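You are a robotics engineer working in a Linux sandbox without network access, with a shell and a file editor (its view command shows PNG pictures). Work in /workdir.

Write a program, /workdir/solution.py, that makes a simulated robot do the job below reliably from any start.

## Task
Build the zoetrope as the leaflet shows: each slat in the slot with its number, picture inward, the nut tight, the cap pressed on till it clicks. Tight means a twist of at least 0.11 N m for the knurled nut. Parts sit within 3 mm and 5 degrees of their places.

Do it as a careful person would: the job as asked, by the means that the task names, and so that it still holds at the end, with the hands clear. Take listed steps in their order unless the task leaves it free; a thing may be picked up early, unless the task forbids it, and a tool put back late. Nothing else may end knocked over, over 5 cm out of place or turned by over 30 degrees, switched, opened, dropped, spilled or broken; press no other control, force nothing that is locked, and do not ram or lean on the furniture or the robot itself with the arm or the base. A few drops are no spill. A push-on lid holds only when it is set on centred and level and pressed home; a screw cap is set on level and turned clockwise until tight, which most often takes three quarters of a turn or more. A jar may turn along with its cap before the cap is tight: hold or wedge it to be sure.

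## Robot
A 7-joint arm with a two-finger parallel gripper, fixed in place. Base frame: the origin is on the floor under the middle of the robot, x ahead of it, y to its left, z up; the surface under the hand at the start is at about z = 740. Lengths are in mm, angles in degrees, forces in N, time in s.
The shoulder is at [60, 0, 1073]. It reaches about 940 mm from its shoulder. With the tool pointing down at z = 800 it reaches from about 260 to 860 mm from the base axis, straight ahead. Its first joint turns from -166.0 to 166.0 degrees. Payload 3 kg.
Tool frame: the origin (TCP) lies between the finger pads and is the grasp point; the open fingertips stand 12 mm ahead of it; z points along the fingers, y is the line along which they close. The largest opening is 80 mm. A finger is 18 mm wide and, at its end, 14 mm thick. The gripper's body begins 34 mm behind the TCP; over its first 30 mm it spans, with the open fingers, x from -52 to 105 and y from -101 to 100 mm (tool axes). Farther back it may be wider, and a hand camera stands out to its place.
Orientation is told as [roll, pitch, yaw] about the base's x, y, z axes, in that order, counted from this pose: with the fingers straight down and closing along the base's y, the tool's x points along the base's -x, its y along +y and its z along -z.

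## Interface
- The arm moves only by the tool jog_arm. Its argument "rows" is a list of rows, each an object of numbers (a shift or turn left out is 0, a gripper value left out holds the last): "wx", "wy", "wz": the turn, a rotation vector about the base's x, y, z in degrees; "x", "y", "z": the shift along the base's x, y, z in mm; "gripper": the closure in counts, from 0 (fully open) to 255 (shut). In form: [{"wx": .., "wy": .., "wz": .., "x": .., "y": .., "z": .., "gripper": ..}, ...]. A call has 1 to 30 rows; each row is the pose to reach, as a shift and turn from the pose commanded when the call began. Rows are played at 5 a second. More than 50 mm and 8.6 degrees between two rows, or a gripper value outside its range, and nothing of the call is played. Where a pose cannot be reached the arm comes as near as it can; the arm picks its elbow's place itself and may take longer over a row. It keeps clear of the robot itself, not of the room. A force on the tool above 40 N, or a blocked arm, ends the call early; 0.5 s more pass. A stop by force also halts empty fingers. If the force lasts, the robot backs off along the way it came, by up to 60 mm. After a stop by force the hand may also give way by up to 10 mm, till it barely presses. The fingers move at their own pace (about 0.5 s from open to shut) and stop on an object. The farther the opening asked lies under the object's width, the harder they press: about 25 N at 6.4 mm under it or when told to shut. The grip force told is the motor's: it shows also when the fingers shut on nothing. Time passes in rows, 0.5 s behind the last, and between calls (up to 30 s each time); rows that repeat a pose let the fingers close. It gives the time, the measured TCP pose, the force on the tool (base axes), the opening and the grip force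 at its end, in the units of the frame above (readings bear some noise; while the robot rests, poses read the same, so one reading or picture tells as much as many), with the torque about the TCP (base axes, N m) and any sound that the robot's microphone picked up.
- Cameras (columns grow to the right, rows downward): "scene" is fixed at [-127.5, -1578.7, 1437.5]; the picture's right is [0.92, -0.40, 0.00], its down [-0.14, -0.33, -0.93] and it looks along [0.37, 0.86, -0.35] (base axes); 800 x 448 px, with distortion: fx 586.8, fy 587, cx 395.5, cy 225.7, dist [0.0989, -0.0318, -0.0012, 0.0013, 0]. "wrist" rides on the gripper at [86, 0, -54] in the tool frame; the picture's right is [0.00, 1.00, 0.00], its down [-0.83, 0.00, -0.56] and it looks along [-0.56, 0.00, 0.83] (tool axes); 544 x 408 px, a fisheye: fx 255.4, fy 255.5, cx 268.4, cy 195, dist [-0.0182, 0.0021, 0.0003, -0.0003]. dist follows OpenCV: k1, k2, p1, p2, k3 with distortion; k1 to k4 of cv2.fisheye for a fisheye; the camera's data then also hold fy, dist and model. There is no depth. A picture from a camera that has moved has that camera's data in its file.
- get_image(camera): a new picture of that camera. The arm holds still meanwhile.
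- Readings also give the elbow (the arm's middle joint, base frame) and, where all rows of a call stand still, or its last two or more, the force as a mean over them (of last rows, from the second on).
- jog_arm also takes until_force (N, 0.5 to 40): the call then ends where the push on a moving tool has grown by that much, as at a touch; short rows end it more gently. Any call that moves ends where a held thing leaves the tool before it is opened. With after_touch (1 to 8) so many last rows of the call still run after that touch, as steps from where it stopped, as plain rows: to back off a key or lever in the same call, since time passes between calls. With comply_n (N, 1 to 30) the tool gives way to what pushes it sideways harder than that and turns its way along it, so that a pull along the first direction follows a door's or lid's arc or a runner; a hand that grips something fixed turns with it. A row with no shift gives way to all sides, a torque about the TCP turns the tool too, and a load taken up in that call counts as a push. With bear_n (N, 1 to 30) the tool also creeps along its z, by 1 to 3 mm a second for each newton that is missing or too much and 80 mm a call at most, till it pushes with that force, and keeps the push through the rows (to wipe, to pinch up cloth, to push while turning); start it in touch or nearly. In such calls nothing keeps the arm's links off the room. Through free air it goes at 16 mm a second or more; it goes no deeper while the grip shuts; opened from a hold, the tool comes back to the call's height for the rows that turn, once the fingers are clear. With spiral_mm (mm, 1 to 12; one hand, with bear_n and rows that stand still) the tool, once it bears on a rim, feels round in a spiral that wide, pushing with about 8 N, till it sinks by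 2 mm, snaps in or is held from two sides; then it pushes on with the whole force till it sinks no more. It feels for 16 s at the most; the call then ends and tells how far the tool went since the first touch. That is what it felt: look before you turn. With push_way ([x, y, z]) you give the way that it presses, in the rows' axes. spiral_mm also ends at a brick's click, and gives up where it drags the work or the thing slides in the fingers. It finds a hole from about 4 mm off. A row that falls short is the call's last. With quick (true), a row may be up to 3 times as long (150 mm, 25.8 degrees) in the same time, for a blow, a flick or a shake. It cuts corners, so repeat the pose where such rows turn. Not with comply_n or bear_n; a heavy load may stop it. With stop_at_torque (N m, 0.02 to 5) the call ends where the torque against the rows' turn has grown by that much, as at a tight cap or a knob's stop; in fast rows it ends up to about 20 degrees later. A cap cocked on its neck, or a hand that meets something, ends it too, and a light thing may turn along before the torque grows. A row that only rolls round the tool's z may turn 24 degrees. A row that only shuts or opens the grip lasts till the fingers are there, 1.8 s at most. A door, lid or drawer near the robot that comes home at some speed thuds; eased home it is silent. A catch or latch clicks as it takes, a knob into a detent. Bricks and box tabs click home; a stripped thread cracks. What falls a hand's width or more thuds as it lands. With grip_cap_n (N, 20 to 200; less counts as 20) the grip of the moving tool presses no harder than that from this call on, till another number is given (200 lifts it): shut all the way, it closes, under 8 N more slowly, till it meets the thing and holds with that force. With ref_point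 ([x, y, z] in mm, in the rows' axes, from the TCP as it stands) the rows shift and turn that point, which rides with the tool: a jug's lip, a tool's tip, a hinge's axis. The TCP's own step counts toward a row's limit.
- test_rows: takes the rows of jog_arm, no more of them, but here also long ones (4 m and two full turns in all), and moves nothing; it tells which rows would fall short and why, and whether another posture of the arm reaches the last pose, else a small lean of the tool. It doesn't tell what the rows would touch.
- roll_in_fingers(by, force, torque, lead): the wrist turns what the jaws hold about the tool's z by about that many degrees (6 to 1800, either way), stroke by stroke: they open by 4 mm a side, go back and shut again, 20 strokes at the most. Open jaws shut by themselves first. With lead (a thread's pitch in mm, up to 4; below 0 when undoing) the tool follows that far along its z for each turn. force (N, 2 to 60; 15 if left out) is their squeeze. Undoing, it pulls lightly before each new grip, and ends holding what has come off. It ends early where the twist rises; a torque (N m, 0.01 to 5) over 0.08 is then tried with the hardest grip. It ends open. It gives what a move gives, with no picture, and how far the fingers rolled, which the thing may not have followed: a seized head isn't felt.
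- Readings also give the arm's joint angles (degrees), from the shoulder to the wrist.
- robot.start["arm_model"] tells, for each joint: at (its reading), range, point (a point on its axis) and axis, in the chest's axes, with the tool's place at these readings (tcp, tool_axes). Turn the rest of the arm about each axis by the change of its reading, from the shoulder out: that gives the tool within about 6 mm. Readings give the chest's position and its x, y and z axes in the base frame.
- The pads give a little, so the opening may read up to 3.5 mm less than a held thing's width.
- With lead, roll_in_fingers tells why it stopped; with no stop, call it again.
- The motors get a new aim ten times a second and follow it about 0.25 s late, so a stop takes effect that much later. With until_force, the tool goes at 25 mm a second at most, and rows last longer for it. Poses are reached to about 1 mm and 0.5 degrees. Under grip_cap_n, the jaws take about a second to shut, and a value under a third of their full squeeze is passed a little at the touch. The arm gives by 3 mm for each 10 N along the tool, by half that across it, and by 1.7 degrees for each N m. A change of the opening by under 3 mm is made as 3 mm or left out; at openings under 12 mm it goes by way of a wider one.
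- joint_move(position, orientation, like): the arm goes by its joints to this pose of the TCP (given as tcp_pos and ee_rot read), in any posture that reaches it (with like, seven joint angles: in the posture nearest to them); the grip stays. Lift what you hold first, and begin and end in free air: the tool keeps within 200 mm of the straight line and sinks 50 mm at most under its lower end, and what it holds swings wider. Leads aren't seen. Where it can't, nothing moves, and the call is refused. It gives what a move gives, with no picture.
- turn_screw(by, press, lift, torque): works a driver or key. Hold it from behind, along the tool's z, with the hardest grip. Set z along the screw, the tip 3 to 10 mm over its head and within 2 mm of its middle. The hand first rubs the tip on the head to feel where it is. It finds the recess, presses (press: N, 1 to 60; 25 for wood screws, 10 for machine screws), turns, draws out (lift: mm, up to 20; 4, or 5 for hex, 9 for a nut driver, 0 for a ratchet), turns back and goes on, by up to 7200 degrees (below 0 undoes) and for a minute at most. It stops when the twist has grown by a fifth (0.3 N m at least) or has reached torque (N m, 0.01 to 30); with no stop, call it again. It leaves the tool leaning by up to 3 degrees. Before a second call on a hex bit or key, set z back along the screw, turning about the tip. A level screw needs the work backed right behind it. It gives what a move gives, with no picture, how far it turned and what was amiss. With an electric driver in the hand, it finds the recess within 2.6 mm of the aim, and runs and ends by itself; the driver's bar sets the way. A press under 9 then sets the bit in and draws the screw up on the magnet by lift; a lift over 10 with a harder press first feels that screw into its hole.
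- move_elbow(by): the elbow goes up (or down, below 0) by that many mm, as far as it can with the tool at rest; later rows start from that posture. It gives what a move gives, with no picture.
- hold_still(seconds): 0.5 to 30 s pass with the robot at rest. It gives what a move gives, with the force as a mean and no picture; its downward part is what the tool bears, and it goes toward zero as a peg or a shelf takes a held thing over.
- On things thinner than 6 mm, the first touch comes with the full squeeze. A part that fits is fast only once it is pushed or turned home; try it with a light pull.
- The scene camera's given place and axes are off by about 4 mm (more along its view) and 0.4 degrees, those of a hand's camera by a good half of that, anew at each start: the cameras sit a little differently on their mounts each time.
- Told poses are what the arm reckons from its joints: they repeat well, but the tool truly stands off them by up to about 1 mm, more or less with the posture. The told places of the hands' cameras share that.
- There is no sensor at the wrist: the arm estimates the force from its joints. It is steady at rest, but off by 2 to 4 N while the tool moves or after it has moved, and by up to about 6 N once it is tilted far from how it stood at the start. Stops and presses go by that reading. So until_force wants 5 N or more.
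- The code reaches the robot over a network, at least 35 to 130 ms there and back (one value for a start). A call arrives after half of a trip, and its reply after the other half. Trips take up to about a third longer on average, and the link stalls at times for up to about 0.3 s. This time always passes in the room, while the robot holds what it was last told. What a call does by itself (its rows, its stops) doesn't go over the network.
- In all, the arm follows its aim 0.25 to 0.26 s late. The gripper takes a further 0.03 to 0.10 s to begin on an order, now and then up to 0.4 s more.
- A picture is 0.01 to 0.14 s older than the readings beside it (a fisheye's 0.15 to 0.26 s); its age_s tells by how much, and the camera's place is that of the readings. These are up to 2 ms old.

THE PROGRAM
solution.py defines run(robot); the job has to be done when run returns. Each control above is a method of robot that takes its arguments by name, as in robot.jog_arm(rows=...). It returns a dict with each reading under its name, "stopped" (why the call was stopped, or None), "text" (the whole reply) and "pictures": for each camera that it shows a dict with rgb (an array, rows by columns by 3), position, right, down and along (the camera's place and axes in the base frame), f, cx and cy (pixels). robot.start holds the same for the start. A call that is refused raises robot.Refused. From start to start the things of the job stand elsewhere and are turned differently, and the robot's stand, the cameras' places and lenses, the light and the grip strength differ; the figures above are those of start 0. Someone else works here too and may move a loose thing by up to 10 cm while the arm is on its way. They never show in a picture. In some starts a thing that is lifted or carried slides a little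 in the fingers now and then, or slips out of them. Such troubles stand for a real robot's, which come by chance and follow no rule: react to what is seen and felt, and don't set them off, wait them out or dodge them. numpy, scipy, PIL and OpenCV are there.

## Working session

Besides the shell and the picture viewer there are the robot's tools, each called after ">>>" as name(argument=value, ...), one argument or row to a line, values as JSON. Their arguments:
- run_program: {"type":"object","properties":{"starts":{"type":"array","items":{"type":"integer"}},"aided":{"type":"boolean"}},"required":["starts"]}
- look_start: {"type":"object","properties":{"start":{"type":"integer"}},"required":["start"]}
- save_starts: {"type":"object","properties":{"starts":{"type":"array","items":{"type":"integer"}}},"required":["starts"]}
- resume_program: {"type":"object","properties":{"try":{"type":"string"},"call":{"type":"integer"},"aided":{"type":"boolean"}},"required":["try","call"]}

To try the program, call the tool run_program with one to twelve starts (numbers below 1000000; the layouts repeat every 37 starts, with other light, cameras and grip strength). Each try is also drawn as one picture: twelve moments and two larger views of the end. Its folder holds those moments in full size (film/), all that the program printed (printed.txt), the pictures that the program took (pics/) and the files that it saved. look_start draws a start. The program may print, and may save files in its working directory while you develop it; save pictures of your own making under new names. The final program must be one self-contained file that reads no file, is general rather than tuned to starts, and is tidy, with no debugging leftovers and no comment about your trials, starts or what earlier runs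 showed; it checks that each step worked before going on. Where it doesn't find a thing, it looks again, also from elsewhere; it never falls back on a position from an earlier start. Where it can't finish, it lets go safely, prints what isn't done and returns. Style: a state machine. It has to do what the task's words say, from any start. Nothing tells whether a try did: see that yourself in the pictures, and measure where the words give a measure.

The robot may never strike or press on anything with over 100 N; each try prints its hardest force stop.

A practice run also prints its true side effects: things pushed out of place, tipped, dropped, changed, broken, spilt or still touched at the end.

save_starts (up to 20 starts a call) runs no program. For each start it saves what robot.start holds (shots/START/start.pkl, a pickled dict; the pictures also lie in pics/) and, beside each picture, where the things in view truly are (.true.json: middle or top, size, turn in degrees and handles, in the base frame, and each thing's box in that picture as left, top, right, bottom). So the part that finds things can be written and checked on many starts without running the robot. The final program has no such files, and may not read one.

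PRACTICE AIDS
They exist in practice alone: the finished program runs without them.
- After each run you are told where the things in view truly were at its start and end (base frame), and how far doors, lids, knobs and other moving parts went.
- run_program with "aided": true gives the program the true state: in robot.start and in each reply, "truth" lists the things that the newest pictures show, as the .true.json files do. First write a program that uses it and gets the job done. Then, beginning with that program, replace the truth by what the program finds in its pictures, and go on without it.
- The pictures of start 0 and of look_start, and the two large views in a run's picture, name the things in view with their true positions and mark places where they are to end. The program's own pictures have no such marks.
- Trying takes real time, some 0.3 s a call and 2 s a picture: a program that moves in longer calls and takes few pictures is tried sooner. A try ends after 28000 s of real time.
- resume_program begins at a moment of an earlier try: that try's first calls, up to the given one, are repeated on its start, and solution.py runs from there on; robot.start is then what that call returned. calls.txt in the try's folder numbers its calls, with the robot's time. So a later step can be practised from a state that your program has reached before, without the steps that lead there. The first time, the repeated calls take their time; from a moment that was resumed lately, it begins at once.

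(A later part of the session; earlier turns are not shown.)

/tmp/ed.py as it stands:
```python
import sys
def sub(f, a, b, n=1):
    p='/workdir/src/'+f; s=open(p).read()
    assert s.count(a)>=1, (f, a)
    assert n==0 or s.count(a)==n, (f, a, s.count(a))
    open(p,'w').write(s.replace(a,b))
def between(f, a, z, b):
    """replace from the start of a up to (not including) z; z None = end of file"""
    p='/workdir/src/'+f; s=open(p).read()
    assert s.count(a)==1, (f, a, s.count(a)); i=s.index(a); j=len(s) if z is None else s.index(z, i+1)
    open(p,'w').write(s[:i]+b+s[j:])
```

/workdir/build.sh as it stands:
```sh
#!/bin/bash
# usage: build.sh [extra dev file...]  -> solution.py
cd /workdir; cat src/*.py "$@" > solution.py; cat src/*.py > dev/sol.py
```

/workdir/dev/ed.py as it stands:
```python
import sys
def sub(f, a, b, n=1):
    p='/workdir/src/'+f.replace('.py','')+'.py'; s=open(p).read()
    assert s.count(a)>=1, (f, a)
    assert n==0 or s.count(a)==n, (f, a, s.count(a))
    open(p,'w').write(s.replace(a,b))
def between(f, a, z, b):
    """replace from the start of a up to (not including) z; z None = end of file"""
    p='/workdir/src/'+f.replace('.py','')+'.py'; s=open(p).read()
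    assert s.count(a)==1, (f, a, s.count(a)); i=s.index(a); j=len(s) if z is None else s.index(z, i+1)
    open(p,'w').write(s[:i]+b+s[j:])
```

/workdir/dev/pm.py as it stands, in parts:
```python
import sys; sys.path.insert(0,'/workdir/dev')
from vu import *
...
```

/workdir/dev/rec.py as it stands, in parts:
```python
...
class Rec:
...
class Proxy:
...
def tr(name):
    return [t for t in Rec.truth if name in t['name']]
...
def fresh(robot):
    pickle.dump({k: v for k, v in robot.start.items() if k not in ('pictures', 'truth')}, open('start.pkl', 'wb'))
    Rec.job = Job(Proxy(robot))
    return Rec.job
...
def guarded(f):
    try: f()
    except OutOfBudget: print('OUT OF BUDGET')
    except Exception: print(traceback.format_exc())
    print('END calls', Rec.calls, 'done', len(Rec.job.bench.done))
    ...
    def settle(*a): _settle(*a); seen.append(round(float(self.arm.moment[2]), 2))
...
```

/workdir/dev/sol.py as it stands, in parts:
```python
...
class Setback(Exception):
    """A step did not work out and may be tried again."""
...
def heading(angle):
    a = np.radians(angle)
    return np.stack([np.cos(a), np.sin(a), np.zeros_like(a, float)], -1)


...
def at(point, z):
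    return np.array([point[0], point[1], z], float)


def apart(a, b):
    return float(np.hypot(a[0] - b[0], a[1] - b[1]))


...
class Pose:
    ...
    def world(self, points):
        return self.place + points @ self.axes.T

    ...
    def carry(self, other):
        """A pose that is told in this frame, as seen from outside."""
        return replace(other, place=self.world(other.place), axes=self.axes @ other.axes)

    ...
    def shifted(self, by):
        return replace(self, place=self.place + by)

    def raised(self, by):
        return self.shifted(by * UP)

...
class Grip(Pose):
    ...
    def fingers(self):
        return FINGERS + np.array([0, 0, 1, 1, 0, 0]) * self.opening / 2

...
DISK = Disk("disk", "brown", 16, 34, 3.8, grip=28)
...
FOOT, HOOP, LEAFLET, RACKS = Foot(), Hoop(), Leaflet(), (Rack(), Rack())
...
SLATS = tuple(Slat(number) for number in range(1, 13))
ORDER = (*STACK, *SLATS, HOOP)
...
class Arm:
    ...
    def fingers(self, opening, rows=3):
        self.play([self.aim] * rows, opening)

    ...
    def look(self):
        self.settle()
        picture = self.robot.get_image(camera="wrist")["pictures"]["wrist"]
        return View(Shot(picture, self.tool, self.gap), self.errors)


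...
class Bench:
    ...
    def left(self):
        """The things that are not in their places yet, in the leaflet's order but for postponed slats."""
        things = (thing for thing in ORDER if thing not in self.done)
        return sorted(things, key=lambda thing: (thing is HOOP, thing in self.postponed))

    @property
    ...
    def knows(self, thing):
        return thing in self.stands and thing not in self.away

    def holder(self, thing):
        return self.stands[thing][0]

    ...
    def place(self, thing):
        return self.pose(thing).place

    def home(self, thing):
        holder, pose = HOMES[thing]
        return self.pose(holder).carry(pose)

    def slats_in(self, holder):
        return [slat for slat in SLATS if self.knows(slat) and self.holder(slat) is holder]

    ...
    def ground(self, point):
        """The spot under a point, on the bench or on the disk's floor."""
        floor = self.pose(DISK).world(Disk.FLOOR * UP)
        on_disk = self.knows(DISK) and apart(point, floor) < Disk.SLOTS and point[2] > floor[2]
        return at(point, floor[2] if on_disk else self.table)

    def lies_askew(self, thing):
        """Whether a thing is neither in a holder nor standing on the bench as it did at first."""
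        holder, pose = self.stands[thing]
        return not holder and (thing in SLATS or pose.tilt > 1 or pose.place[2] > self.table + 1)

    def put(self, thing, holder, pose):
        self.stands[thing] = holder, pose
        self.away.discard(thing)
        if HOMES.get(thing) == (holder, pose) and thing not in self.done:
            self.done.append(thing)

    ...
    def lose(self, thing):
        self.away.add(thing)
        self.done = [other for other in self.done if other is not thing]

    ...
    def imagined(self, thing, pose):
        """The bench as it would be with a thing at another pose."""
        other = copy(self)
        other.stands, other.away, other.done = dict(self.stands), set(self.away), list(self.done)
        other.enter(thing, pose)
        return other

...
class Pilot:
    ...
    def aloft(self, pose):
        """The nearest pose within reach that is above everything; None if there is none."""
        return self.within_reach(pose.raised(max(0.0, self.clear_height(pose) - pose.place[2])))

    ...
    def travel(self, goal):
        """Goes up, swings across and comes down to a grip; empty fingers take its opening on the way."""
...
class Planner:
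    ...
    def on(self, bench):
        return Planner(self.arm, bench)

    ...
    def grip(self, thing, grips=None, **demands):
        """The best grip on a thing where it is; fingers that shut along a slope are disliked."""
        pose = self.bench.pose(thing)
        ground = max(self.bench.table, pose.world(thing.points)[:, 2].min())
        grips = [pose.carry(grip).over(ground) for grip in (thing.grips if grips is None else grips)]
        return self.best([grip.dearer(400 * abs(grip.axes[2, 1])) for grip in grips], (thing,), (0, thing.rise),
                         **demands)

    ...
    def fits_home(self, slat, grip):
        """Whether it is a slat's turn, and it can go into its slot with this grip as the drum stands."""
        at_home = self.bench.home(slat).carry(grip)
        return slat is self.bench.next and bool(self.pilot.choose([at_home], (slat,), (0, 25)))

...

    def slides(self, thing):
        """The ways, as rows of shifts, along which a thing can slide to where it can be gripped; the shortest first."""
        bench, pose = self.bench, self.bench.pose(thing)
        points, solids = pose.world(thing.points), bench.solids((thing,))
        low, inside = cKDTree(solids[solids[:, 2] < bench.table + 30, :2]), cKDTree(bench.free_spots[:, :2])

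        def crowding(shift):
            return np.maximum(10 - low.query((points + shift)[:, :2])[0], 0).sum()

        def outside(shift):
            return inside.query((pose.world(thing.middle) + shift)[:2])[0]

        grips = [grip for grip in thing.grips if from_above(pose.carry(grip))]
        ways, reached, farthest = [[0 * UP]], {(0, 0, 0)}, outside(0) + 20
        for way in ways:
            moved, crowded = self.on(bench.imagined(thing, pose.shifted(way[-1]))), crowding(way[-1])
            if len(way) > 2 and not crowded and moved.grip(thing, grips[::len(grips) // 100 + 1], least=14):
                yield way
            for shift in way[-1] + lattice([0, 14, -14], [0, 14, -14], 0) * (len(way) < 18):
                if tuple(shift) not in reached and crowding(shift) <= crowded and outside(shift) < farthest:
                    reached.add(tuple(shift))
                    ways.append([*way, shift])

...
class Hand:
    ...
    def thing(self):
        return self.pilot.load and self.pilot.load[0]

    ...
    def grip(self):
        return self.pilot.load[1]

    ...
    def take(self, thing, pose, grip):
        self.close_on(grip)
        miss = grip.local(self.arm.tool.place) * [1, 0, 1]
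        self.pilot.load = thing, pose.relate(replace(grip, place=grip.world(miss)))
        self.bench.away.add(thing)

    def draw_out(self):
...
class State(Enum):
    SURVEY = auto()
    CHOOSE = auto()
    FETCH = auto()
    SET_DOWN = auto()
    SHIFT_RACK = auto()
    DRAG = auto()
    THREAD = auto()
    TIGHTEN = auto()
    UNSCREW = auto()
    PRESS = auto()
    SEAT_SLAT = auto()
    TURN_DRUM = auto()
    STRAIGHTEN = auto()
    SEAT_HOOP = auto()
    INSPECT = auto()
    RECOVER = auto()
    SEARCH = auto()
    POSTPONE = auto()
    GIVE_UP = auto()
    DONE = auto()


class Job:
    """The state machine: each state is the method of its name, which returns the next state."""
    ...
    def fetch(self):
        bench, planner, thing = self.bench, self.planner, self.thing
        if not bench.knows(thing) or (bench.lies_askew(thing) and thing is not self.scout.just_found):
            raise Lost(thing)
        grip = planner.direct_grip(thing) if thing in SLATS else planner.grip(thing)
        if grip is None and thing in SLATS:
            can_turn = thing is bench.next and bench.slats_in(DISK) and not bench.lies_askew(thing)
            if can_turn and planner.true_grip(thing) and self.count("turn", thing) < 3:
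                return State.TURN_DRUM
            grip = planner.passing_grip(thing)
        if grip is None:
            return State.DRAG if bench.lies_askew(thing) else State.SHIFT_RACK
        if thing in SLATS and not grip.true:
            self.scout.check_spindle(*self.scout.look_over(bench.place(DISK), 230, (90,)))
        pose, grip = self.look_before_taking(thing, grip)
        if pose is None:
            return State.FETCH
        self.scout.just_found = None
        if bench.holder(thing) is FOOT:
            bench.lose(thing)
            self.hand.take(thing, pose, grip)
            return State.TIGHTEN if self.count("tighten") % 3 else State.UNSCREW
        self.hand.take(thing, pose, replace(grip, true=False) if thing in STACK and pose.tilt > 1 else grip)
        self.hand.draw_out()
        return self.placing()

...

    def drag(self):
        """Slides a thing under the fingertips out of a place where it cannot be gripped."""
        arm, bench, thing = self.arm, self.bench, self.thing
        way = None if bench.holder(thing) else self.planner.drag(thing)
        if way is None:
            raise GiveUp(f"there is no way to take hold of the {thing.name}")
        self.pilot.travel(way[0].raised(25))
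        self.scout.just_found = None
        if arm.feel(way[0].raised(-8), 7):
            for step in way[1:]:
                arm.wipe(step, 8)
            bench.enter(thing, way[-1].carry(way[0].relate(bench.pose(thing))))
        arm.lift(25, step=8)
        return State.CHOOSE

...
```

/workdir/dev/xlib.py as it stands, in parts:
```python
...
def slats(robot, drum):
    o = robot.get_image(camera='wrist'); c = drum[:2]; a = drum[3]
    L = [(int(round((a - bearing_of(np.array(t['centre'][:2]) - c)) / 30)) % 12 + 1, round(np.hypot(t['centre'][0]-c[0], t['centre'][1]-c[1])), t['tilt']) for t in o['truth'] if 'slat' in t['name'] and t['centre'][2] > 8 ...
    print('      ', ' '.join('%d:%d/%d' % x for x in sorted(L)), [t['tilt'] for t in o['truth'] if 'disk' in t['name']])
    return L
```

```bash
cd /workdir; cat dev/y6.py; cat dev/y11.py; cat dev/y10.py; ls runs/061_start192 | head -5; sed -n 1,12p runs/061_start192/calls.txt; grep -n "40 N\|force" runs/061_start192/log.txt | head
```

```text
def run(robot):
    """Dev: the whole job with deliberate drops."""
    Rec.skip, Rec.budget = True, 2200
    job = fresh(robot); arm = job.arm
    rng = np.random.default_rng(int(abs(robot.start['tcp_pos'][0] * 70 + robot.start['tcp_pos'][1] * 30)) + 1)
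    doomed = {STACK[rng.integers(6)], *(SLATS[i] for i in rng.choice(12, 4, replace=False))}
    travel = Pilot.travel
    def dropping(self, goal):
        if self.load and self.load[0] in doomed:
            thing, grip = self.load; doomed.discard(thing)
            up, stops, down = self._route(goal)
            if rng.random() < 0.5:
                arm.follow(up[1:max(2, int(len(up) * rng.uniform(0.3, 1)) + 1)])
            else:
                arm.follow(up[1:]); q = stops[0] + (stops[1] - stops[0]) * rng.uniform(0.1, 0.8)
                arm.swing_to(self.chain.forward(q)[0], q)
            arm.fingers(grip.width + 12); arm.fingers(0)
            raise Setback('DROPPED %s at %s' % (thing.name, arm.tool.place.round()))
        return travel(self, goal)
    Pilot.travel = dropping
    guarded(job.run)


def run(robot):
    job = resume(robot, '055_start140', 629)
    job.scout.just_found = job.thing
    guarded(lambda: job.run(State.DRAG))


def run(robot):
    job = resume(robot, '042_start2', 703); arm, bench = job.arm, job.bench
    thing = job.thing = SLATS[8]; job.bench.done.remove(thing); job.bench.away.discard(thing)
    def where():
        arm.look(); builtins.print('   slat', [(t['centre'], t['yaw']) for t in tr('slat') if t.get('tilt', 0) > 5])
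    way = job.planner.drag(thing)
    builtins.print([w.place.round().tolist() for w in way], [round(w.facing) for w in way], 180 - way[0].tilt)
    for mode in ('plain', 'bear'):
        job.pilot.travel(way[0].raised(25))
        builtins.print(mode, arm.feel(way[0].raised(-8), 7), arm.tool.place, arm.reply['wrist_force'])
        start = arm.aim
        for step in way[1:]:
            rows = arm.rows_to(replace(step, place=at(step.place, arm.aim.place[2])), step=6, swing=4)
            if mode == 'plain': arm.play(rows)
            else: arm.play(rows, bear_n=8, push_way=[0, 0, -1]); arm.aim = arm.tool
            builtins.print(arm.tool.place, arm.reply['wrist_force'], arm.reply['stopped'])
        arm.lift(40, step=8); where()
calls.txt
film
film.png
log.txt
p000.pkl
1 1.2 s jog_arm
2 3.3 s joint_move
3 4.4 s hold_still
4 4.4 s get_image
5 6.1 s joint_move
6 7.1 s hold_still
7 7.2 s get_image
8 9.0 s joint_move
9 10.0 s hold_still
10 10.1 s get_image
11 11.8 s joint_move
12 12.9 s hold_still
21:   ! 248 jog_arm t=486 [563.2, 465.8, 898.8] 0.0 stopped in row 2: the force on the tool passed its limit at 40 N (the readings are from after the stop); the commanded pose is now the measured one ['heard: snap'] 4.1 
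```

```bash
cd /workdir; for r in 044 052 053 054 061; do for f in runs/${r}_*/log.txt; do awk -v n=$(basename $(dirname $f)) '/^(FETCH|SEAT_SLAT|THREAD|SEAT_HOOP|SET_DOWN|TURN_DRUM|TIGHTEN)/{st=$0} /^   ! .*left the tool/{print n, "|", st, "|", $2,$3,$4,$5,$6,$7; want=1} want&&/FOUND/{print "        ", $0; want=0}' $f; done; done | sed 's/ p=[0-9]*//; s/ true tilt.*//' | cut -c1-150 | awk '/^0/{if(l)print l; l=$0; next}{gsub(/  +/," "); l=l $0}END{print l}'
```

```text
044_start100 | THREAD nut t=267 c=180 | 181 jog_arm t=269 [637.4, -10.1, 906.7]
044_start101 | SEAT_SLAT slat 1 t=547 c=279 | 280 jog_arm t=549 [587.8, 319.4, 990.6] FOUND slat 1 None [567. 237. 754.] tilt 78
044_start103 | THREAD nut t=319 c=209 | 210 jog_arm t=320 [753.5, 180.3, 877.1]
044_start104 | THREAD nut t=262 c=179 | 180 jog_arm t=264 [739.0, -49.7, 870.2]
044_start106 | FETCH slat 7 t=722 c=404 | 418 jog_arm t=739 [375.1, 683.4, 856.9] FOUND slat 7 rack [375. 684. 793.] tilt 0
044_start107 | FETCH slat 9 t=806 c=469 | 483 jog_arm t=826 [359.7, 597.8, 857.5] FOUND slat 9 rack [360. 597. 793.] tilt 0
044_start107 | SEAT_SLAT slat 10 t=937 c=553 | 554 jog_arm t=939 [722.0, 247.9, 1013.6] FOUND slat 10 None [778. 59. 742.] tilt 90
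044_start108 | SEAT_SLAT slat 4 t=621 c=349 | 350 jog_arm t=622 [287.9, 652.5, 917.6] FOUND slat 4 rack [288. 653. 793.] tilt 0
044_start109 | THREAD column t=124 c=89 | 90 jog_arm t=126 [265.7, 725.1, 918.4]
044_start109 | THREAD column t=169 c=116 | 117 jog_arm t=170 [307.9, 684.9, 896.8] FOUND column None [266. 746. 757.] tilt 90
044_start111 | THREAD cap t=464 c=214 | 215 jog_arm t=465 [366.3, -538.1, 909.1]
052_start116 | THREAD bearing t=164 c=112 | 113 jog_arm t=165 [256.3, 814.9, 784.4] FOUND bearing None [254. 818. 744.] tilt 0
052_start116 | SEAT_SLAT slat 11 t=1009 c=609 | 610 jog_arm t=1010 [224.0, 709.4, 977.4] FOUND slat 11 None [253. 681. 779.] tilt 90
052_start116 | SEAT_SLAT slat 11 t=1075 c=648 | 676 jog_arm t=1121 [575.2, 374.1, 885.5] FOUND slat 11 None [631. 401. 754.] tilt 106
052_start117 | SEAT_SLAT slat 8 t=910 c=504 | 505 jog_arm t=912 [689.3, 327.3, 932.0] FOUND slat 8 None [697. 322. 796.] tilt 13
052_start117 | SEAT_SLAT slat 12 t=1244 c=728 | 731 joint_move t=1248 [482.0, 396.8, 1043.0]
052_start119 | THREAD column t=136 c=89 | 91 joint_move t=140 [320.4, 656.6, 928.3]
052_start123 | FETCH slat 5 t=659 c=349 | 363 jog_arm t=677 [478.6, 534.4, 857.8] FOUND slat 5 rack [479. 534. 794.] tilt 0
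052_start123 | SEAT_SLAT slat 8 t=857 c=492 | 493 jog_arm t=858 [658.5, 307.2, 1014.8] FOUND slat 8 None [735. 353. 742.] tilt 90
053_start125 | FETCH hoop t=1086 c=639 | 649 jog_arm t=1102 [540.5, 248.7, 781.3]
053_start126 | THREAD disk t=194 c=135 | 137 joint_move t=202 [523.9, -27.8, 920.1]
053_start126 | SEAT_SLAT slat 4 t=639 c=347 | 348 jog_arm t=640 [563.1, 218.4, 930.8] FOUND slat 4 rack [563. 219. 793.] tilt 0
053_start127 | SEAT_SLAT slat 6 t=712 c=414 | 415 jog_arm t=714 [559.0, -523.6, 970.8] FOUND slat 6 rack [ 559. -524. 794.] tilt 0
053_start129 | THREAD nut t=266 c=181 | 182 jog_arm t=268 [576.0, 75.2, 906.7] FOUND nut None [474. 48. 747.] tilt 180
053_start129 | SEAT_HOOP hoop t=1323 c=821 | 823 jog_arm t=1325 [500.8, 310.2, 871.1]
053_start130 | FETCH cap t=535 c=263 | 273 jog_arm t=551 [752.3, 368.7, 779.6] FOUND cap None [752. 367. 749.] tilt 0
053_start130 | FETCH slat 5 t=857 c=489 | 503 jog_arm t=874 [397.0, 670.9, 858.2] FOUND slat 5 rack [397. 671. 794.] tilt 0
053_start133 | FETCH bearing t=154 c=102 | 112 jog_arm t=169 [41.7, 808.4, 778.6] FOUND bearing None [ 41. 807. 745.] tilt 0
053_start133 | FETCH slat 1 t=590 c=289 | 302 jog_arm t=607 [571.6, 371.7, 858.0] FOUND slat 1 rack [571. 372. 794.] tilt 0
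054_start138 | FETCH slat 3 t=609 c=315 | 329 jog_arm t=625 [668.3, 251.7, 857.4] FOUND slat 3 rack [668. 252. 793.] tilt 0
054_start138 | FETCH slat 4 t=711 c=385 | 399 jog_arm t=728 [284.3, 667.7, 856.4] FOUND slat 4 rack [285. 667. 793.] tilt 0
054_start139 | SEAT_SLAT slat 4 t=637 c=338 | 339 jog_arm t=638 [560.1, 195.4, 939.0] FOUND slat 4 None [566. 184. 796.] tilt 23
054_start139 | SEAT_SLAT slat 7 t=819 c=460 | 461 jog_arm t=820 [537.0, 349.1, 867.0] FOUND slat 7 rack [532. 349. 794.] tilt 0
054_start139 | SEAT_SLAT slat 8 t=928 c=532 | 533 jog_arm t=929 [606.3, -326.2, 924.9] FOUND slat 8 rack [ 606. -327. 794.] tilt 0
054_start140 | SEAT_SLAT slat 2 t=577 c=302 | 303 jog_arm t=579 [241.3, 746.7, 970.4] FOUND slat 2 None [243. 830. 742.] tilt 90
054_start145 | SEAT_SLAT slat 10 t=855 c=506 | 507 jog_arm t=856 [734.7, 208.5, 959.4] FOUND slat 10 rack [735. 208. 794.] tilt 0
054_start145 | SEAT_HOOP hoop t=1148 c=712 | 714 jog_arm t=1151 [580.5, 224.9, 943.6]
061_start183 | FETCH disk t=216 c=143 | 154 jog_arm t=233 [318.2, 467.6, 791.5] FOUND hoop None [522. 314. 906.] tilt 0
061_start185 | THREAD disk t=198 c=134 | 135 jog_arm t=203 [396.6, 229.0, 920.9]
061_start192 | SEAT_SLAT slat 2 t=538 c=293 | 294 jog_arm t=540 [284.1, 683.9, 1014.9] FOUND slat 2 None [276. 690. 796.] tilt 24
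061_start195 | SEAT_SLAT slat 6 t=711 c=404 | 405 jog_arm t=712 [746.6, 221.5, 865.1] FOUND slat 6 rack [746. 221. 793.] tilt 0
061_start199 | FETCH slat 12 t=1000 c=570 | 584 jog_arm t=1018 [581.6, 339.7, 857.1] FOUND slat 12 rack [580. 339. 793.] tilt 0
```

```bash
cd /workdir; cat > /tmp/e.py <<'EOF'
import sys; sys.path.insert(0,'/workdir/dev')
from ed import *
sub('70_bench', '''        """The things that are not in their places yet, in the leaflet's order but for postponed slats."""
        things = (thing for thing in ORDER if thing not in self.done)
        return sorted(things, key=lambda thing: (thing is HOOP, thing in self.postponed))
''', '''        """The things that are not in their places yet, in the leaflet's order.

        A slat that lies in the drum comes before the others, and a postponed one after them.
        """
        things = (thing for thing in ORDER if thing not in self.done)
        return sorted(things, key=lambda thing: (thing is HOOP, thing in self.postponed, not self.in_drum(thing)))
''')
sub('70_bench', '''    def put(self, thing, holder, pose):
''', '''    def in_drum(self, thing):
        """Whether this is a slat that has fallen onto the disk."""
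        return (thing in SLATS and self.knows(thing) and self.lies_askew(thing)
                and self.ground(self.pose(thing).world(thing.middle))[2] > self.table)

    def put(self, thing, holder, pose):
''')
sub('85_hand', "        self.bench.away.add(thing)\n", "        self.bench.lose(thing)\n")
sub('90_job', '''        if bench.holder(thing) is FOOT:
            bench.lose(thing)
''', '''        if bench.holder(thing) is FOOT:
''')
sub('90_job', '''        if grip is None:
            return State.DRAG if bench.lies_askew(thing) else State.SHIFT_RACK
''', '''        if grip is None:
            return State.MAKE_ROOM if bench.lies_askew(thing) else State.SHIFT_RACK
''')
sub('90_job', "    DRAG = auto()\n", "    MAKE_ROOM = auto()\n    DRAG = auto()\n")
sub('90_job', '''    def drag(self):
''', '''    def make_room(self):
        """Has a slat taken out of the drum for now, if that lets the hand get at a fallen thing."""
        in_the_way = self.planner.in_the_way(self.thing) if self.bench.in_drum(self.thing) else []
        if not in_the_way:
            return State.DRAG
        self.thing = in_the_way[0]
        return State.FETCH

    def drag(self):
''')
sub('80_plan', '''    def slides(self, thing):
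''', '''    def in_the_way(self, thing):
        """The few slats that have to leave the drum before a thing can be gripped; none if that does not help."""
        pose = self.bench.pose(thing)
        bench = self.bench.imagined(thing, pose)
        seated = sorted(bench.slats_in(DISK), key=lambda slat: -apart(bench.place(slat), pose.world(thing.middle)))
        bench.away.update(seated)
        if not self.on(bench).grip(thing):
            return []
        for slat in seated:
            bench.away.remove(slat)
            if not self.on(bench).grip(thing):
                bench.away.add(slat)
        return [slat for slat in seated[::-1] if slat in bench.away]

    def slides(self, thing):
''')
EOF
python3 /tmp/e.py
cat > dev/y12.py <<'EOF'


def run(robot):
    """Dev: the whole job with deliberate drops of slats over the drum."""
    Rec.budget = 2200
    job = fresh(robot); arm, bench = job.arm, job.bench
    rng = np.random.default_rng(int(abs(robot.start['tcp_pos'][0] * 70 + robot.start['tcp_pos'][1] * 30)) + 1)
    doomed = {SLATS[rng.integers(1, 5)], SLATS[rng.integers(5, 9)], SLATS[rng.integers(9, 12)]}
    seat = Job.seat_slat
    def dropping(self):
        slat = self.thing
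        if slat not in doomed or slat is not bench.next or not self.planner.fits_home(slat, self.hand.grip):
            return seat(self)
        doomed.discard(slat)
        over = bench.home(slat).raised(25).carry(self.hand.grip)
        spot = bench.place(DISK) + 88 * np.sqrt(rng.uniform()) * heading(rng.uniform(0, 360))
        over = self.pilot.aloft(over.shifted(at(spot - bench.home(slat).place, 0))) or over
        self.pilot.travel(over)
        arm.fingers(17); arm.fingers(0); arm.settle(2)
        arm.look()
        homes = [bench.home(s).world(s.middle) for s in bench.done if s in SLATS]
        lost = [t for t in tr('slat') if t.get('tilt', 0) > 6 or (apart(t['centre'], bench.place(DISK)) < 110 and min([np.linalg.norm(t['centre'] - h) for h in homes] + [99]) > 6)]
        raise Setback('DROPPED %s at r=%.0f -> %s' % (slat.name, apart(arm.tool.place, bench.place(DISK)),
                      [('r=%.0f' % apart(t['centre'], bench.place(DISK)), t['centre'], t['tilt']) for t in lost]))
    Job.seat_slat = dropping
    guarded(job.run)
EOF
./build.sh dev/rec.py dev/y12.py; python3 -c "import solution"; rm -f log.txt
```

```text
(no output)
```

>>> run_program(
  starts=[193,194,196,197,185,198],
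  aided=true,
)

```text
start 193: the program ran to its end; ended at 1843 s after 1086 calls; force stops 1, the hardest at 43 N; side effects: none; picture: runs/062_start193/film.png
truly, at the start (base frame, mm): iron foot middle [376.0, 419.0, 809.0], turned 114.0 degrees; wooden column middle [246.0, 739.0, 758.0], turned 68.0 degrees; slotted drum disk middle [84.0, 493.0, 757.0], turned -45.0 degrees; nylon collar middle [666.0, 27.0, 744.0], turned 88.0 degrees; picture slat middle [580.0, 329.0, 794.0], turned -39.0 degrees; picture slat middle [134.0, 735.0, 794.0], turned -51.0 degrees; picture slat middle [661.0, 264.0, 794.0], turned -39.0 degrees; picture slat middle [200.0, 653.0, 794.0], turned -51.0 degrees; picture slat middle [265.0, 572.0, 794.0], turned -51.0 degrees; picture slat middle [742.0, 199.0, 794.0], turned -39.0 degrees; picture slat middle [102.0, 775.0, 794.0], turned -51.0 degrees; picture slat middle [621.0, 297.0, 794.0], turned -39.0 degrees; picture slat middle [232.0, 613.0, 794.0], turned -51.0 degrees; picture slat middle [702.0, 231.0, 794.0], turned -39.0 degrees; picture slat middle [167.0, 694.0, 794.0], turned -51.0 degrees; picture slat middle [539.0, 362.0, 794.0], turned -39.0 degrees
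truly, at the end (base frame, mm): iron foot middle [375.0, 419.0, 809.0], turned 113.0 degrees; slotted drum disk middle [375.0, 418.0, 825.0], turned -49.0 degrees; nylon collar middle [375.0, 418.0, 846.0], turned 87.0 degrees; picture slat middle [441.0, 477.0, 862.0], turned -49.0 degrees; picture slat middle [458.0, 435.0, 862.0], turned -79.0 degrees; picture slat middle [455.0, 391.0, 862.0], turned -109.0 degrees; picture slat middle [431.0, 355.0, 862.0], turned -139.0 degrees; picture slat middle [348.0, 338.0, 862.0], turned 161.0 degrees; picture slat middle [309.0, 360.0, 862.0], turned 131.0 degrees; picture slat middle [289.0, 401.0, 862.0], turned 101.0 degrees; picture slat middle [291.0, 446.0, 862.0], turned 71.0 degrees; picture slat middle [357.0, 505.0, 862.0], turned 11.0 degrees; picture slat middle [403.0, 502.0, 862.0], turned -19.0 degrees; rim hoop middle [457.0, 180.0, 747.0], turned -47.0 degrees; knurled nut middle [375.0, 419.0, 859.0], turned 166.0 degrees; spindle cap middle [375.0, 419.0, 877.0], turned 17.0 degrees

start 194: the program ran to its end; ended at 1682 s after 968 calls; force stops 0; side effects: none; picture: runs/062_start194/film.png
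truly, at the start (base frame, mm): iron foot middle [436.0, 422.0, 809.0], turned -51.0 degrees; wooden column middle [-6.0, 646.0, 758.0], turned -36.0 degrees; thrust bearing middle [118.0, 690.0, 745.0], turned 112.0 degrees; slotted drum disk middle [227.0, 545.0, 757.0], turned 75.0 degrees; nylon collar middle [711.0, 84.0, 744.0], turned -135.0 degrees; picture slat middle [617.0, 440.0, 794.0], turned -43.0 degrees; picture slat middle [259.0, 799.0, 794.0], turned -45.0 degrees; picture slat middle [693.0, 369.0, 794.0], turned -43.0 degrees; picture slat middle [332.0, 726.0, 794.0], turned -45.0 degrees; picture slat middle [405.0, 652.0, 794.0], turned -45.0 degrees; picture slat middle [768.0, 297.0, 794.0], turned -43.0 degrees; picture slat middle [222.0, 836.0, 794.0], turned -45.0 degrees; picture slat middle [655.0, 404.0, 794.0], turned -43.0 degrees; picture slat middle [369.0, 689.0, 794.0], turned -45.0 degrees; picture slat middle [730.0, 333.0, 794.0], turned -43.0 degrees; picture slat middle [295.0, 762.0, 794.0], turned -45.0 degrees
truly, at the end (base frame, mm): iron foot middle [435.0, 422.0, 809.0], turned -54.0 degrees; slotted drum disk middle [435.0, 422.0, 825.0], turned 88.0 degrees; nylon collar middle [435.0, 422.0, 846.0], turned -152.0 degrees; picture slat middle [347.0, 426.0, 862.0], turned 88.0 degrees; picture slat middle [396.0, 415.0, 816.0], turned 3.0 degrees; picture slat middle [392.0, 503.0, 862.0], turned 28.0 degrees; picture slat middle [439.0, 513.0, 862.0], turned -2.0 degrees; picture slat middle [484.0, 499.0, 862.0], turned -32.0 degrees; picture slat middle [552.0, 419.0, 754.0], turned -94.0 degrees; picture slat middle [523.0, 419.0, 862.0], turned -92.0 degrees; picture slat middle [510.0, 375.0, 862.0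], turned -122.0 degrees; picture slat middle [476.0, 344.0, 862.0], turned -152.0 degrees; picture slat middle [446.0, 503.0, 861.0], turned 180.0 degrees; picture slat middle [388.0, 347.0, 862.0], turned 148.0 degrees; picture slat middle [357.0, 381.0, 862.0], turned 118.0 degrees; rim hoop middle [546.0, 205.0, 747.0], turned -36.0 degrees

start 196: the program ran to its end; ended at 2524 s after 1453 calls; force stops 0; side effects: none; picture: runs/062_start196/film.png
truly, at the start (base frame, mm): iron foot middle [459.0, 259.0, 809.0], turned -55.0 degrees; wooden column middle [130.0, 492.0, 758.0], turned 174.0 degrees; thrust bearing middle [158.0, 557.0, 745.0], turned 173.0 degrees; slotted drum disk middle [275.0, 399.0, 757.0], turned -152.0 degrees; nylon collar middle [740.0, 38.0, 744.0], turned 159.0 degrees; picture slat middle [643.0, 290.0, 794.0], turned -48.0 degrees; picture slat middle [296.0, 642.0, 794.0], turned -37.0 degrees; picture slat middle [712.0, 212.0, 794.0], turned -48.0 degrees; picture slat middle [379.0, 579.0, 794.0], turned -37.0 degrees; picture slat middle [463.0, 517.0, 794.0], turned -37.0 degrees; picture slat middle [782.0, 135.0, 794.0], turned -48.0 degrees; picture slat middle [254.0, 673.0, 794.0], turned -37.0 degrees; picture slat middle [678.0, 251.0, 794.0], turned -48.0 degrees; picture slat middle [421.0, 548.0, 794.0], turned -37.0 degrees; picture slat middle [747.0, 173.0, 794.0], turned -48.0 degrees; picture slat middle [338.0, 611.0, 794.0], turned -37.0 degrees
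truly, at the end (base frame, mm): iron foot middle [499.0, 222.0, 809.0], turned -58.0 degrees; slotted drum disk middle [499.0, 222.0, 825.0], turned -139.0 degrees; picture slat middle [431.0, 162.0, 862.0], turned 131.0 degrees; picture slat middle [560.0, 154.0, 862.0], turned -139.0 degrees; picture slat middle [413.0, 205.0, 862.0], turned 101.0 degrees; picture slat middle [416.0, 251.0, 862.0], turned 71.0 degrees; picture slat middle [441.0, 288.0, 862.0], turned 41.0 degrees; picture slat middle [483.0, 305.0, 862.0], turned 11.0 degrees; picture slat middle [585.0, 240.0, 862.0], turned -79.0 degrees; rim hoop middle [577.0, 75.0, 747.0], turned -45.0 degrees

start 197: the program ran to its end; ended at 1876 s after 1092 calls; force stops 1, the hardest at 40 N; side effects: none; picture: runs/062_start197/film.png
truly, at the start (base frame, mm): iron foot middle [375.0, 322.0, 809.0], turned 73.0 degrees; wooden column middle [108.0, 622.0, 758.0], turned 71.0 degrees; thrust bearing middle [178.0, 637.0, 745.0], turned 74.0 degrees; slotted drum disk middle [223.0, 470.0, 757.0], turned -45.0 degrees; nylon collar middle [674.0, 43.0, 744.0], turned 22.0 degrees; picture slat middle [622.0, 344.0, 794.0], turned -46.0 degrees; picture slat middle [326.0, 676.0, 794.0], turned -43.0 degrees; picture slat middle [695.0, 270.0, 794.0], turned -46.0 degrees; picture slat middle [403.0, 605.0, 794.0], turned -43.0 degrees; picture slat middle [479.0, 534.0, 794.0], turned -43.0 degrees; picture slat middle [768.0, 196.0, 794.0], turned -46.0 degrees; picture slat middle [288.0, 712.0, 794.0], turned -43.0 degrees; picture slat middle [658.0, 307.0, 794.0], turned -46.0 degrees; picture slat middle [441.0, 570.0, 794.0], turned -43.0 degrees; picture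 slat middle [731.0, 233.0, 794.0], turned -46.0 degrees; picture slat middle [365.0, 641.0, 794.0], turned -43.0 degrees
truly, at the end (base frame, mm): iron foot middle [375.0, 322.0, 809.0], turned 70.0 degrees; slotted drum disk middle [375.0, 322.0, 825.0], turned -49.0 degrees; picture slat middle [464.0, 340.0, 862.0], turned -79.0 degrees; picture slat middle [455.0, 295.0, 862.0], turned -109.0 degrees; picture slat middle [431.0, 258.0, 862.0], turned -139.0 degrees; picture slat middle [309.0, 264.0, 862.0], turned 131.0 degrees; picture slat middle [292.0, 350.0, 862.0], turned 71.0 degrees; picture slat middle [358.0, 408.0, 862.0], turned 11.0 degrees; picture slat middle [134.0, 603.0, 788.0], turned -75.0 degrees; rim hoop middle [556.0, 159.0, 747.0], turned -25.0 degrees; slat holder middle [384.0, 623.0, 749.0], turned -43.0 degrees

start 185: the program ran to its end; ended at 1667 s after 972 calls; force stops 1, the hardest at 40 N; side effects: none; picture: runs/062_start185/film.png
truly, at the start (base frame, mm): iron foot middle [463.0, 12.0, 809.0], turned 15.0 degrees; wooden column middle [498.0, 369.0, 758.0], turned -89.0 degrees; thrust bearing middle [677.0, 202.0, 745.0], turned 76.0 degrees; slotted drum disk middle [396.0, 229.0, 757.0], turned -88.0 degrees; nylon collar middle [635.0, -464.0, 744.0], turned -85.0 degrees; picture slat middle [554.0, -214.0, 794.0], turned -84.0 degrees; picture slat middle [565.0, 363.0, 794.0], turned -90.0 degrees; picture slat middle [564.0, -317.0, 794.0], turned -84.0 degrees; picture slat middle [565.0, 259.0, 794.0], turned -90.0 degrees; picture slat middle [565.0, 155.0, 794.0], turned -90.0 degrees; picture slat middle [575.0, -421.0, 794.0], turned -84.0 degrees; picture slat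 middle [565.0, 415.0, 794.0], turned -90.0 degrees; picture slat middle [559.0, -266.0, 794.0], turned -84.0 degrees; picture slat middle [565.0, 207.0, 794.0], turned -90.0 degrees; picture slat middle [570.0, -369.0, 794.0], turned -84.0 degrees; picture slat middle [565.0, 311.0, 794.0], turned -90.0 degrees
truly, at the end (base frame, mm): iron foot middle [462.0, 12.0, 809.0], turned 14.0 degrees; wooden column middle [462.0, 12.0, 780.0], turned -45.0 degrees; slotted drum disk middle [462.0, 13.0, 825.0], turned -92.0 degrees; nylon collar middle [462.0, 12.0, 846.0], turned -146.0 degrees; picture slat middle [547.0, 10.0, 862.0], turned -92.0 degrees; picture slat middle [535.0, -32.0, 862.0], turned -122.0 degrees; picture slat middle [502.0, -62.0, 862.0], turned -152.0 degrees; picture slat middle [460.0, -72.0, 862.0], turned 178.0 degrees; picture slat middle [414.0, -65.0, 862.0], turned 148.0 degrees; picture slat middle [385.0, -29.0, 862.0], turned 118.0 degrees; picture slat middle [375.0, 15.0, 862.0], turned 88.0 degrees; picture slat middle [436.0, -16.0, 816.0], turned 27.0 degrees; picture slat middle [419.0, 93.0, 862.0], turned 28.0 degrees; picture slat middle [449.0, 75.0, 854.0], turned 29.0 degrees; picture slat middle [509.0, 87.0, 862.0], turned -32.0 degrees; picture slat middle [543.0, 55.0, 862.0], turned -62.0 degrees

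start 198: the program ran to its end; ended at 1319 s after 788 calls; force stops 0; side effects: none; picture: runs/062_start198/film.png
truly, at the start (base frame, mm): iron foot middle [455.0, 307.0, 809.0], turned 147.0 degrees; wooden column middle [108.0, 658.0, 758.0], turned -151.0 degrees; thrust bearing middle [338.0, 433.0, 745.0], turned -93.0 degrees; slotted drum disk middle [153.0, 381.0, 757.0], turned 128.0 degrees; nylon collar middle [597.0, -101.0, 744.0], turned -133.0 degrees; picture slat middle [669.0, 238.0, 794.0], turned -48.0 degrees; picture slat middle [230.0, 665.0, 794.0], turned -39.0 degrees; picture slat middle [739.0, 162.0, 794.0], turned -48.0 degrees; picture slat middle [310.0, 599.0, 794.0], turned -39.0 degrees; picture slat middle [391.0, 532.0, 794.0], turned -39.0 degrees; picture slat middle [809.0, 85.0, 794.0], turned -48.0 degrees; picture slat middle [190.0, 698.0, 794.0], turned -39.0 degrees; picture slat middle [704.0, 200.0, 794.0], turned -48.0 degrees; picture slat middle [351.0, 565.0, 794.0], turned -39.0 degrees; picture slat middle [774.0, 123.0, 794.0], turned -48.0 degrees; picture slat middle [270.0, 632.0, 794.0], turned -39.0 degrees
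truly, at the end (base frame, mm): iron foot middle [454.0, 307.0, 809.0], turned 145.0 degrees; slotted drum disk middle [455.0, 307.0, 825.0], turned 135.0 degrees; picture slat middle [392.0, 245.0, 862.0], turned 135.0 degrees; picture slat middle [366.0, 284.0, 862.0], turned 105.0 degrees; picture slat middle [390.0, 372.0, 862.0], turned 45.0 degrees; picture slat middle [432.0, 392.0, 862.0], turned 14.0 degrees; picture slat middle [539.0, 330.0, 862.0], turned -75.0 degrees; picture slat middle [404.0, 298.0, 823.0], turned -159.0 degrees; picture slat middle [519.0, 243.0, 862.0], turned -135.0 degrees; rim hoop middle [544.0, 102.0, 747.0], turned -39.0 degrees
```

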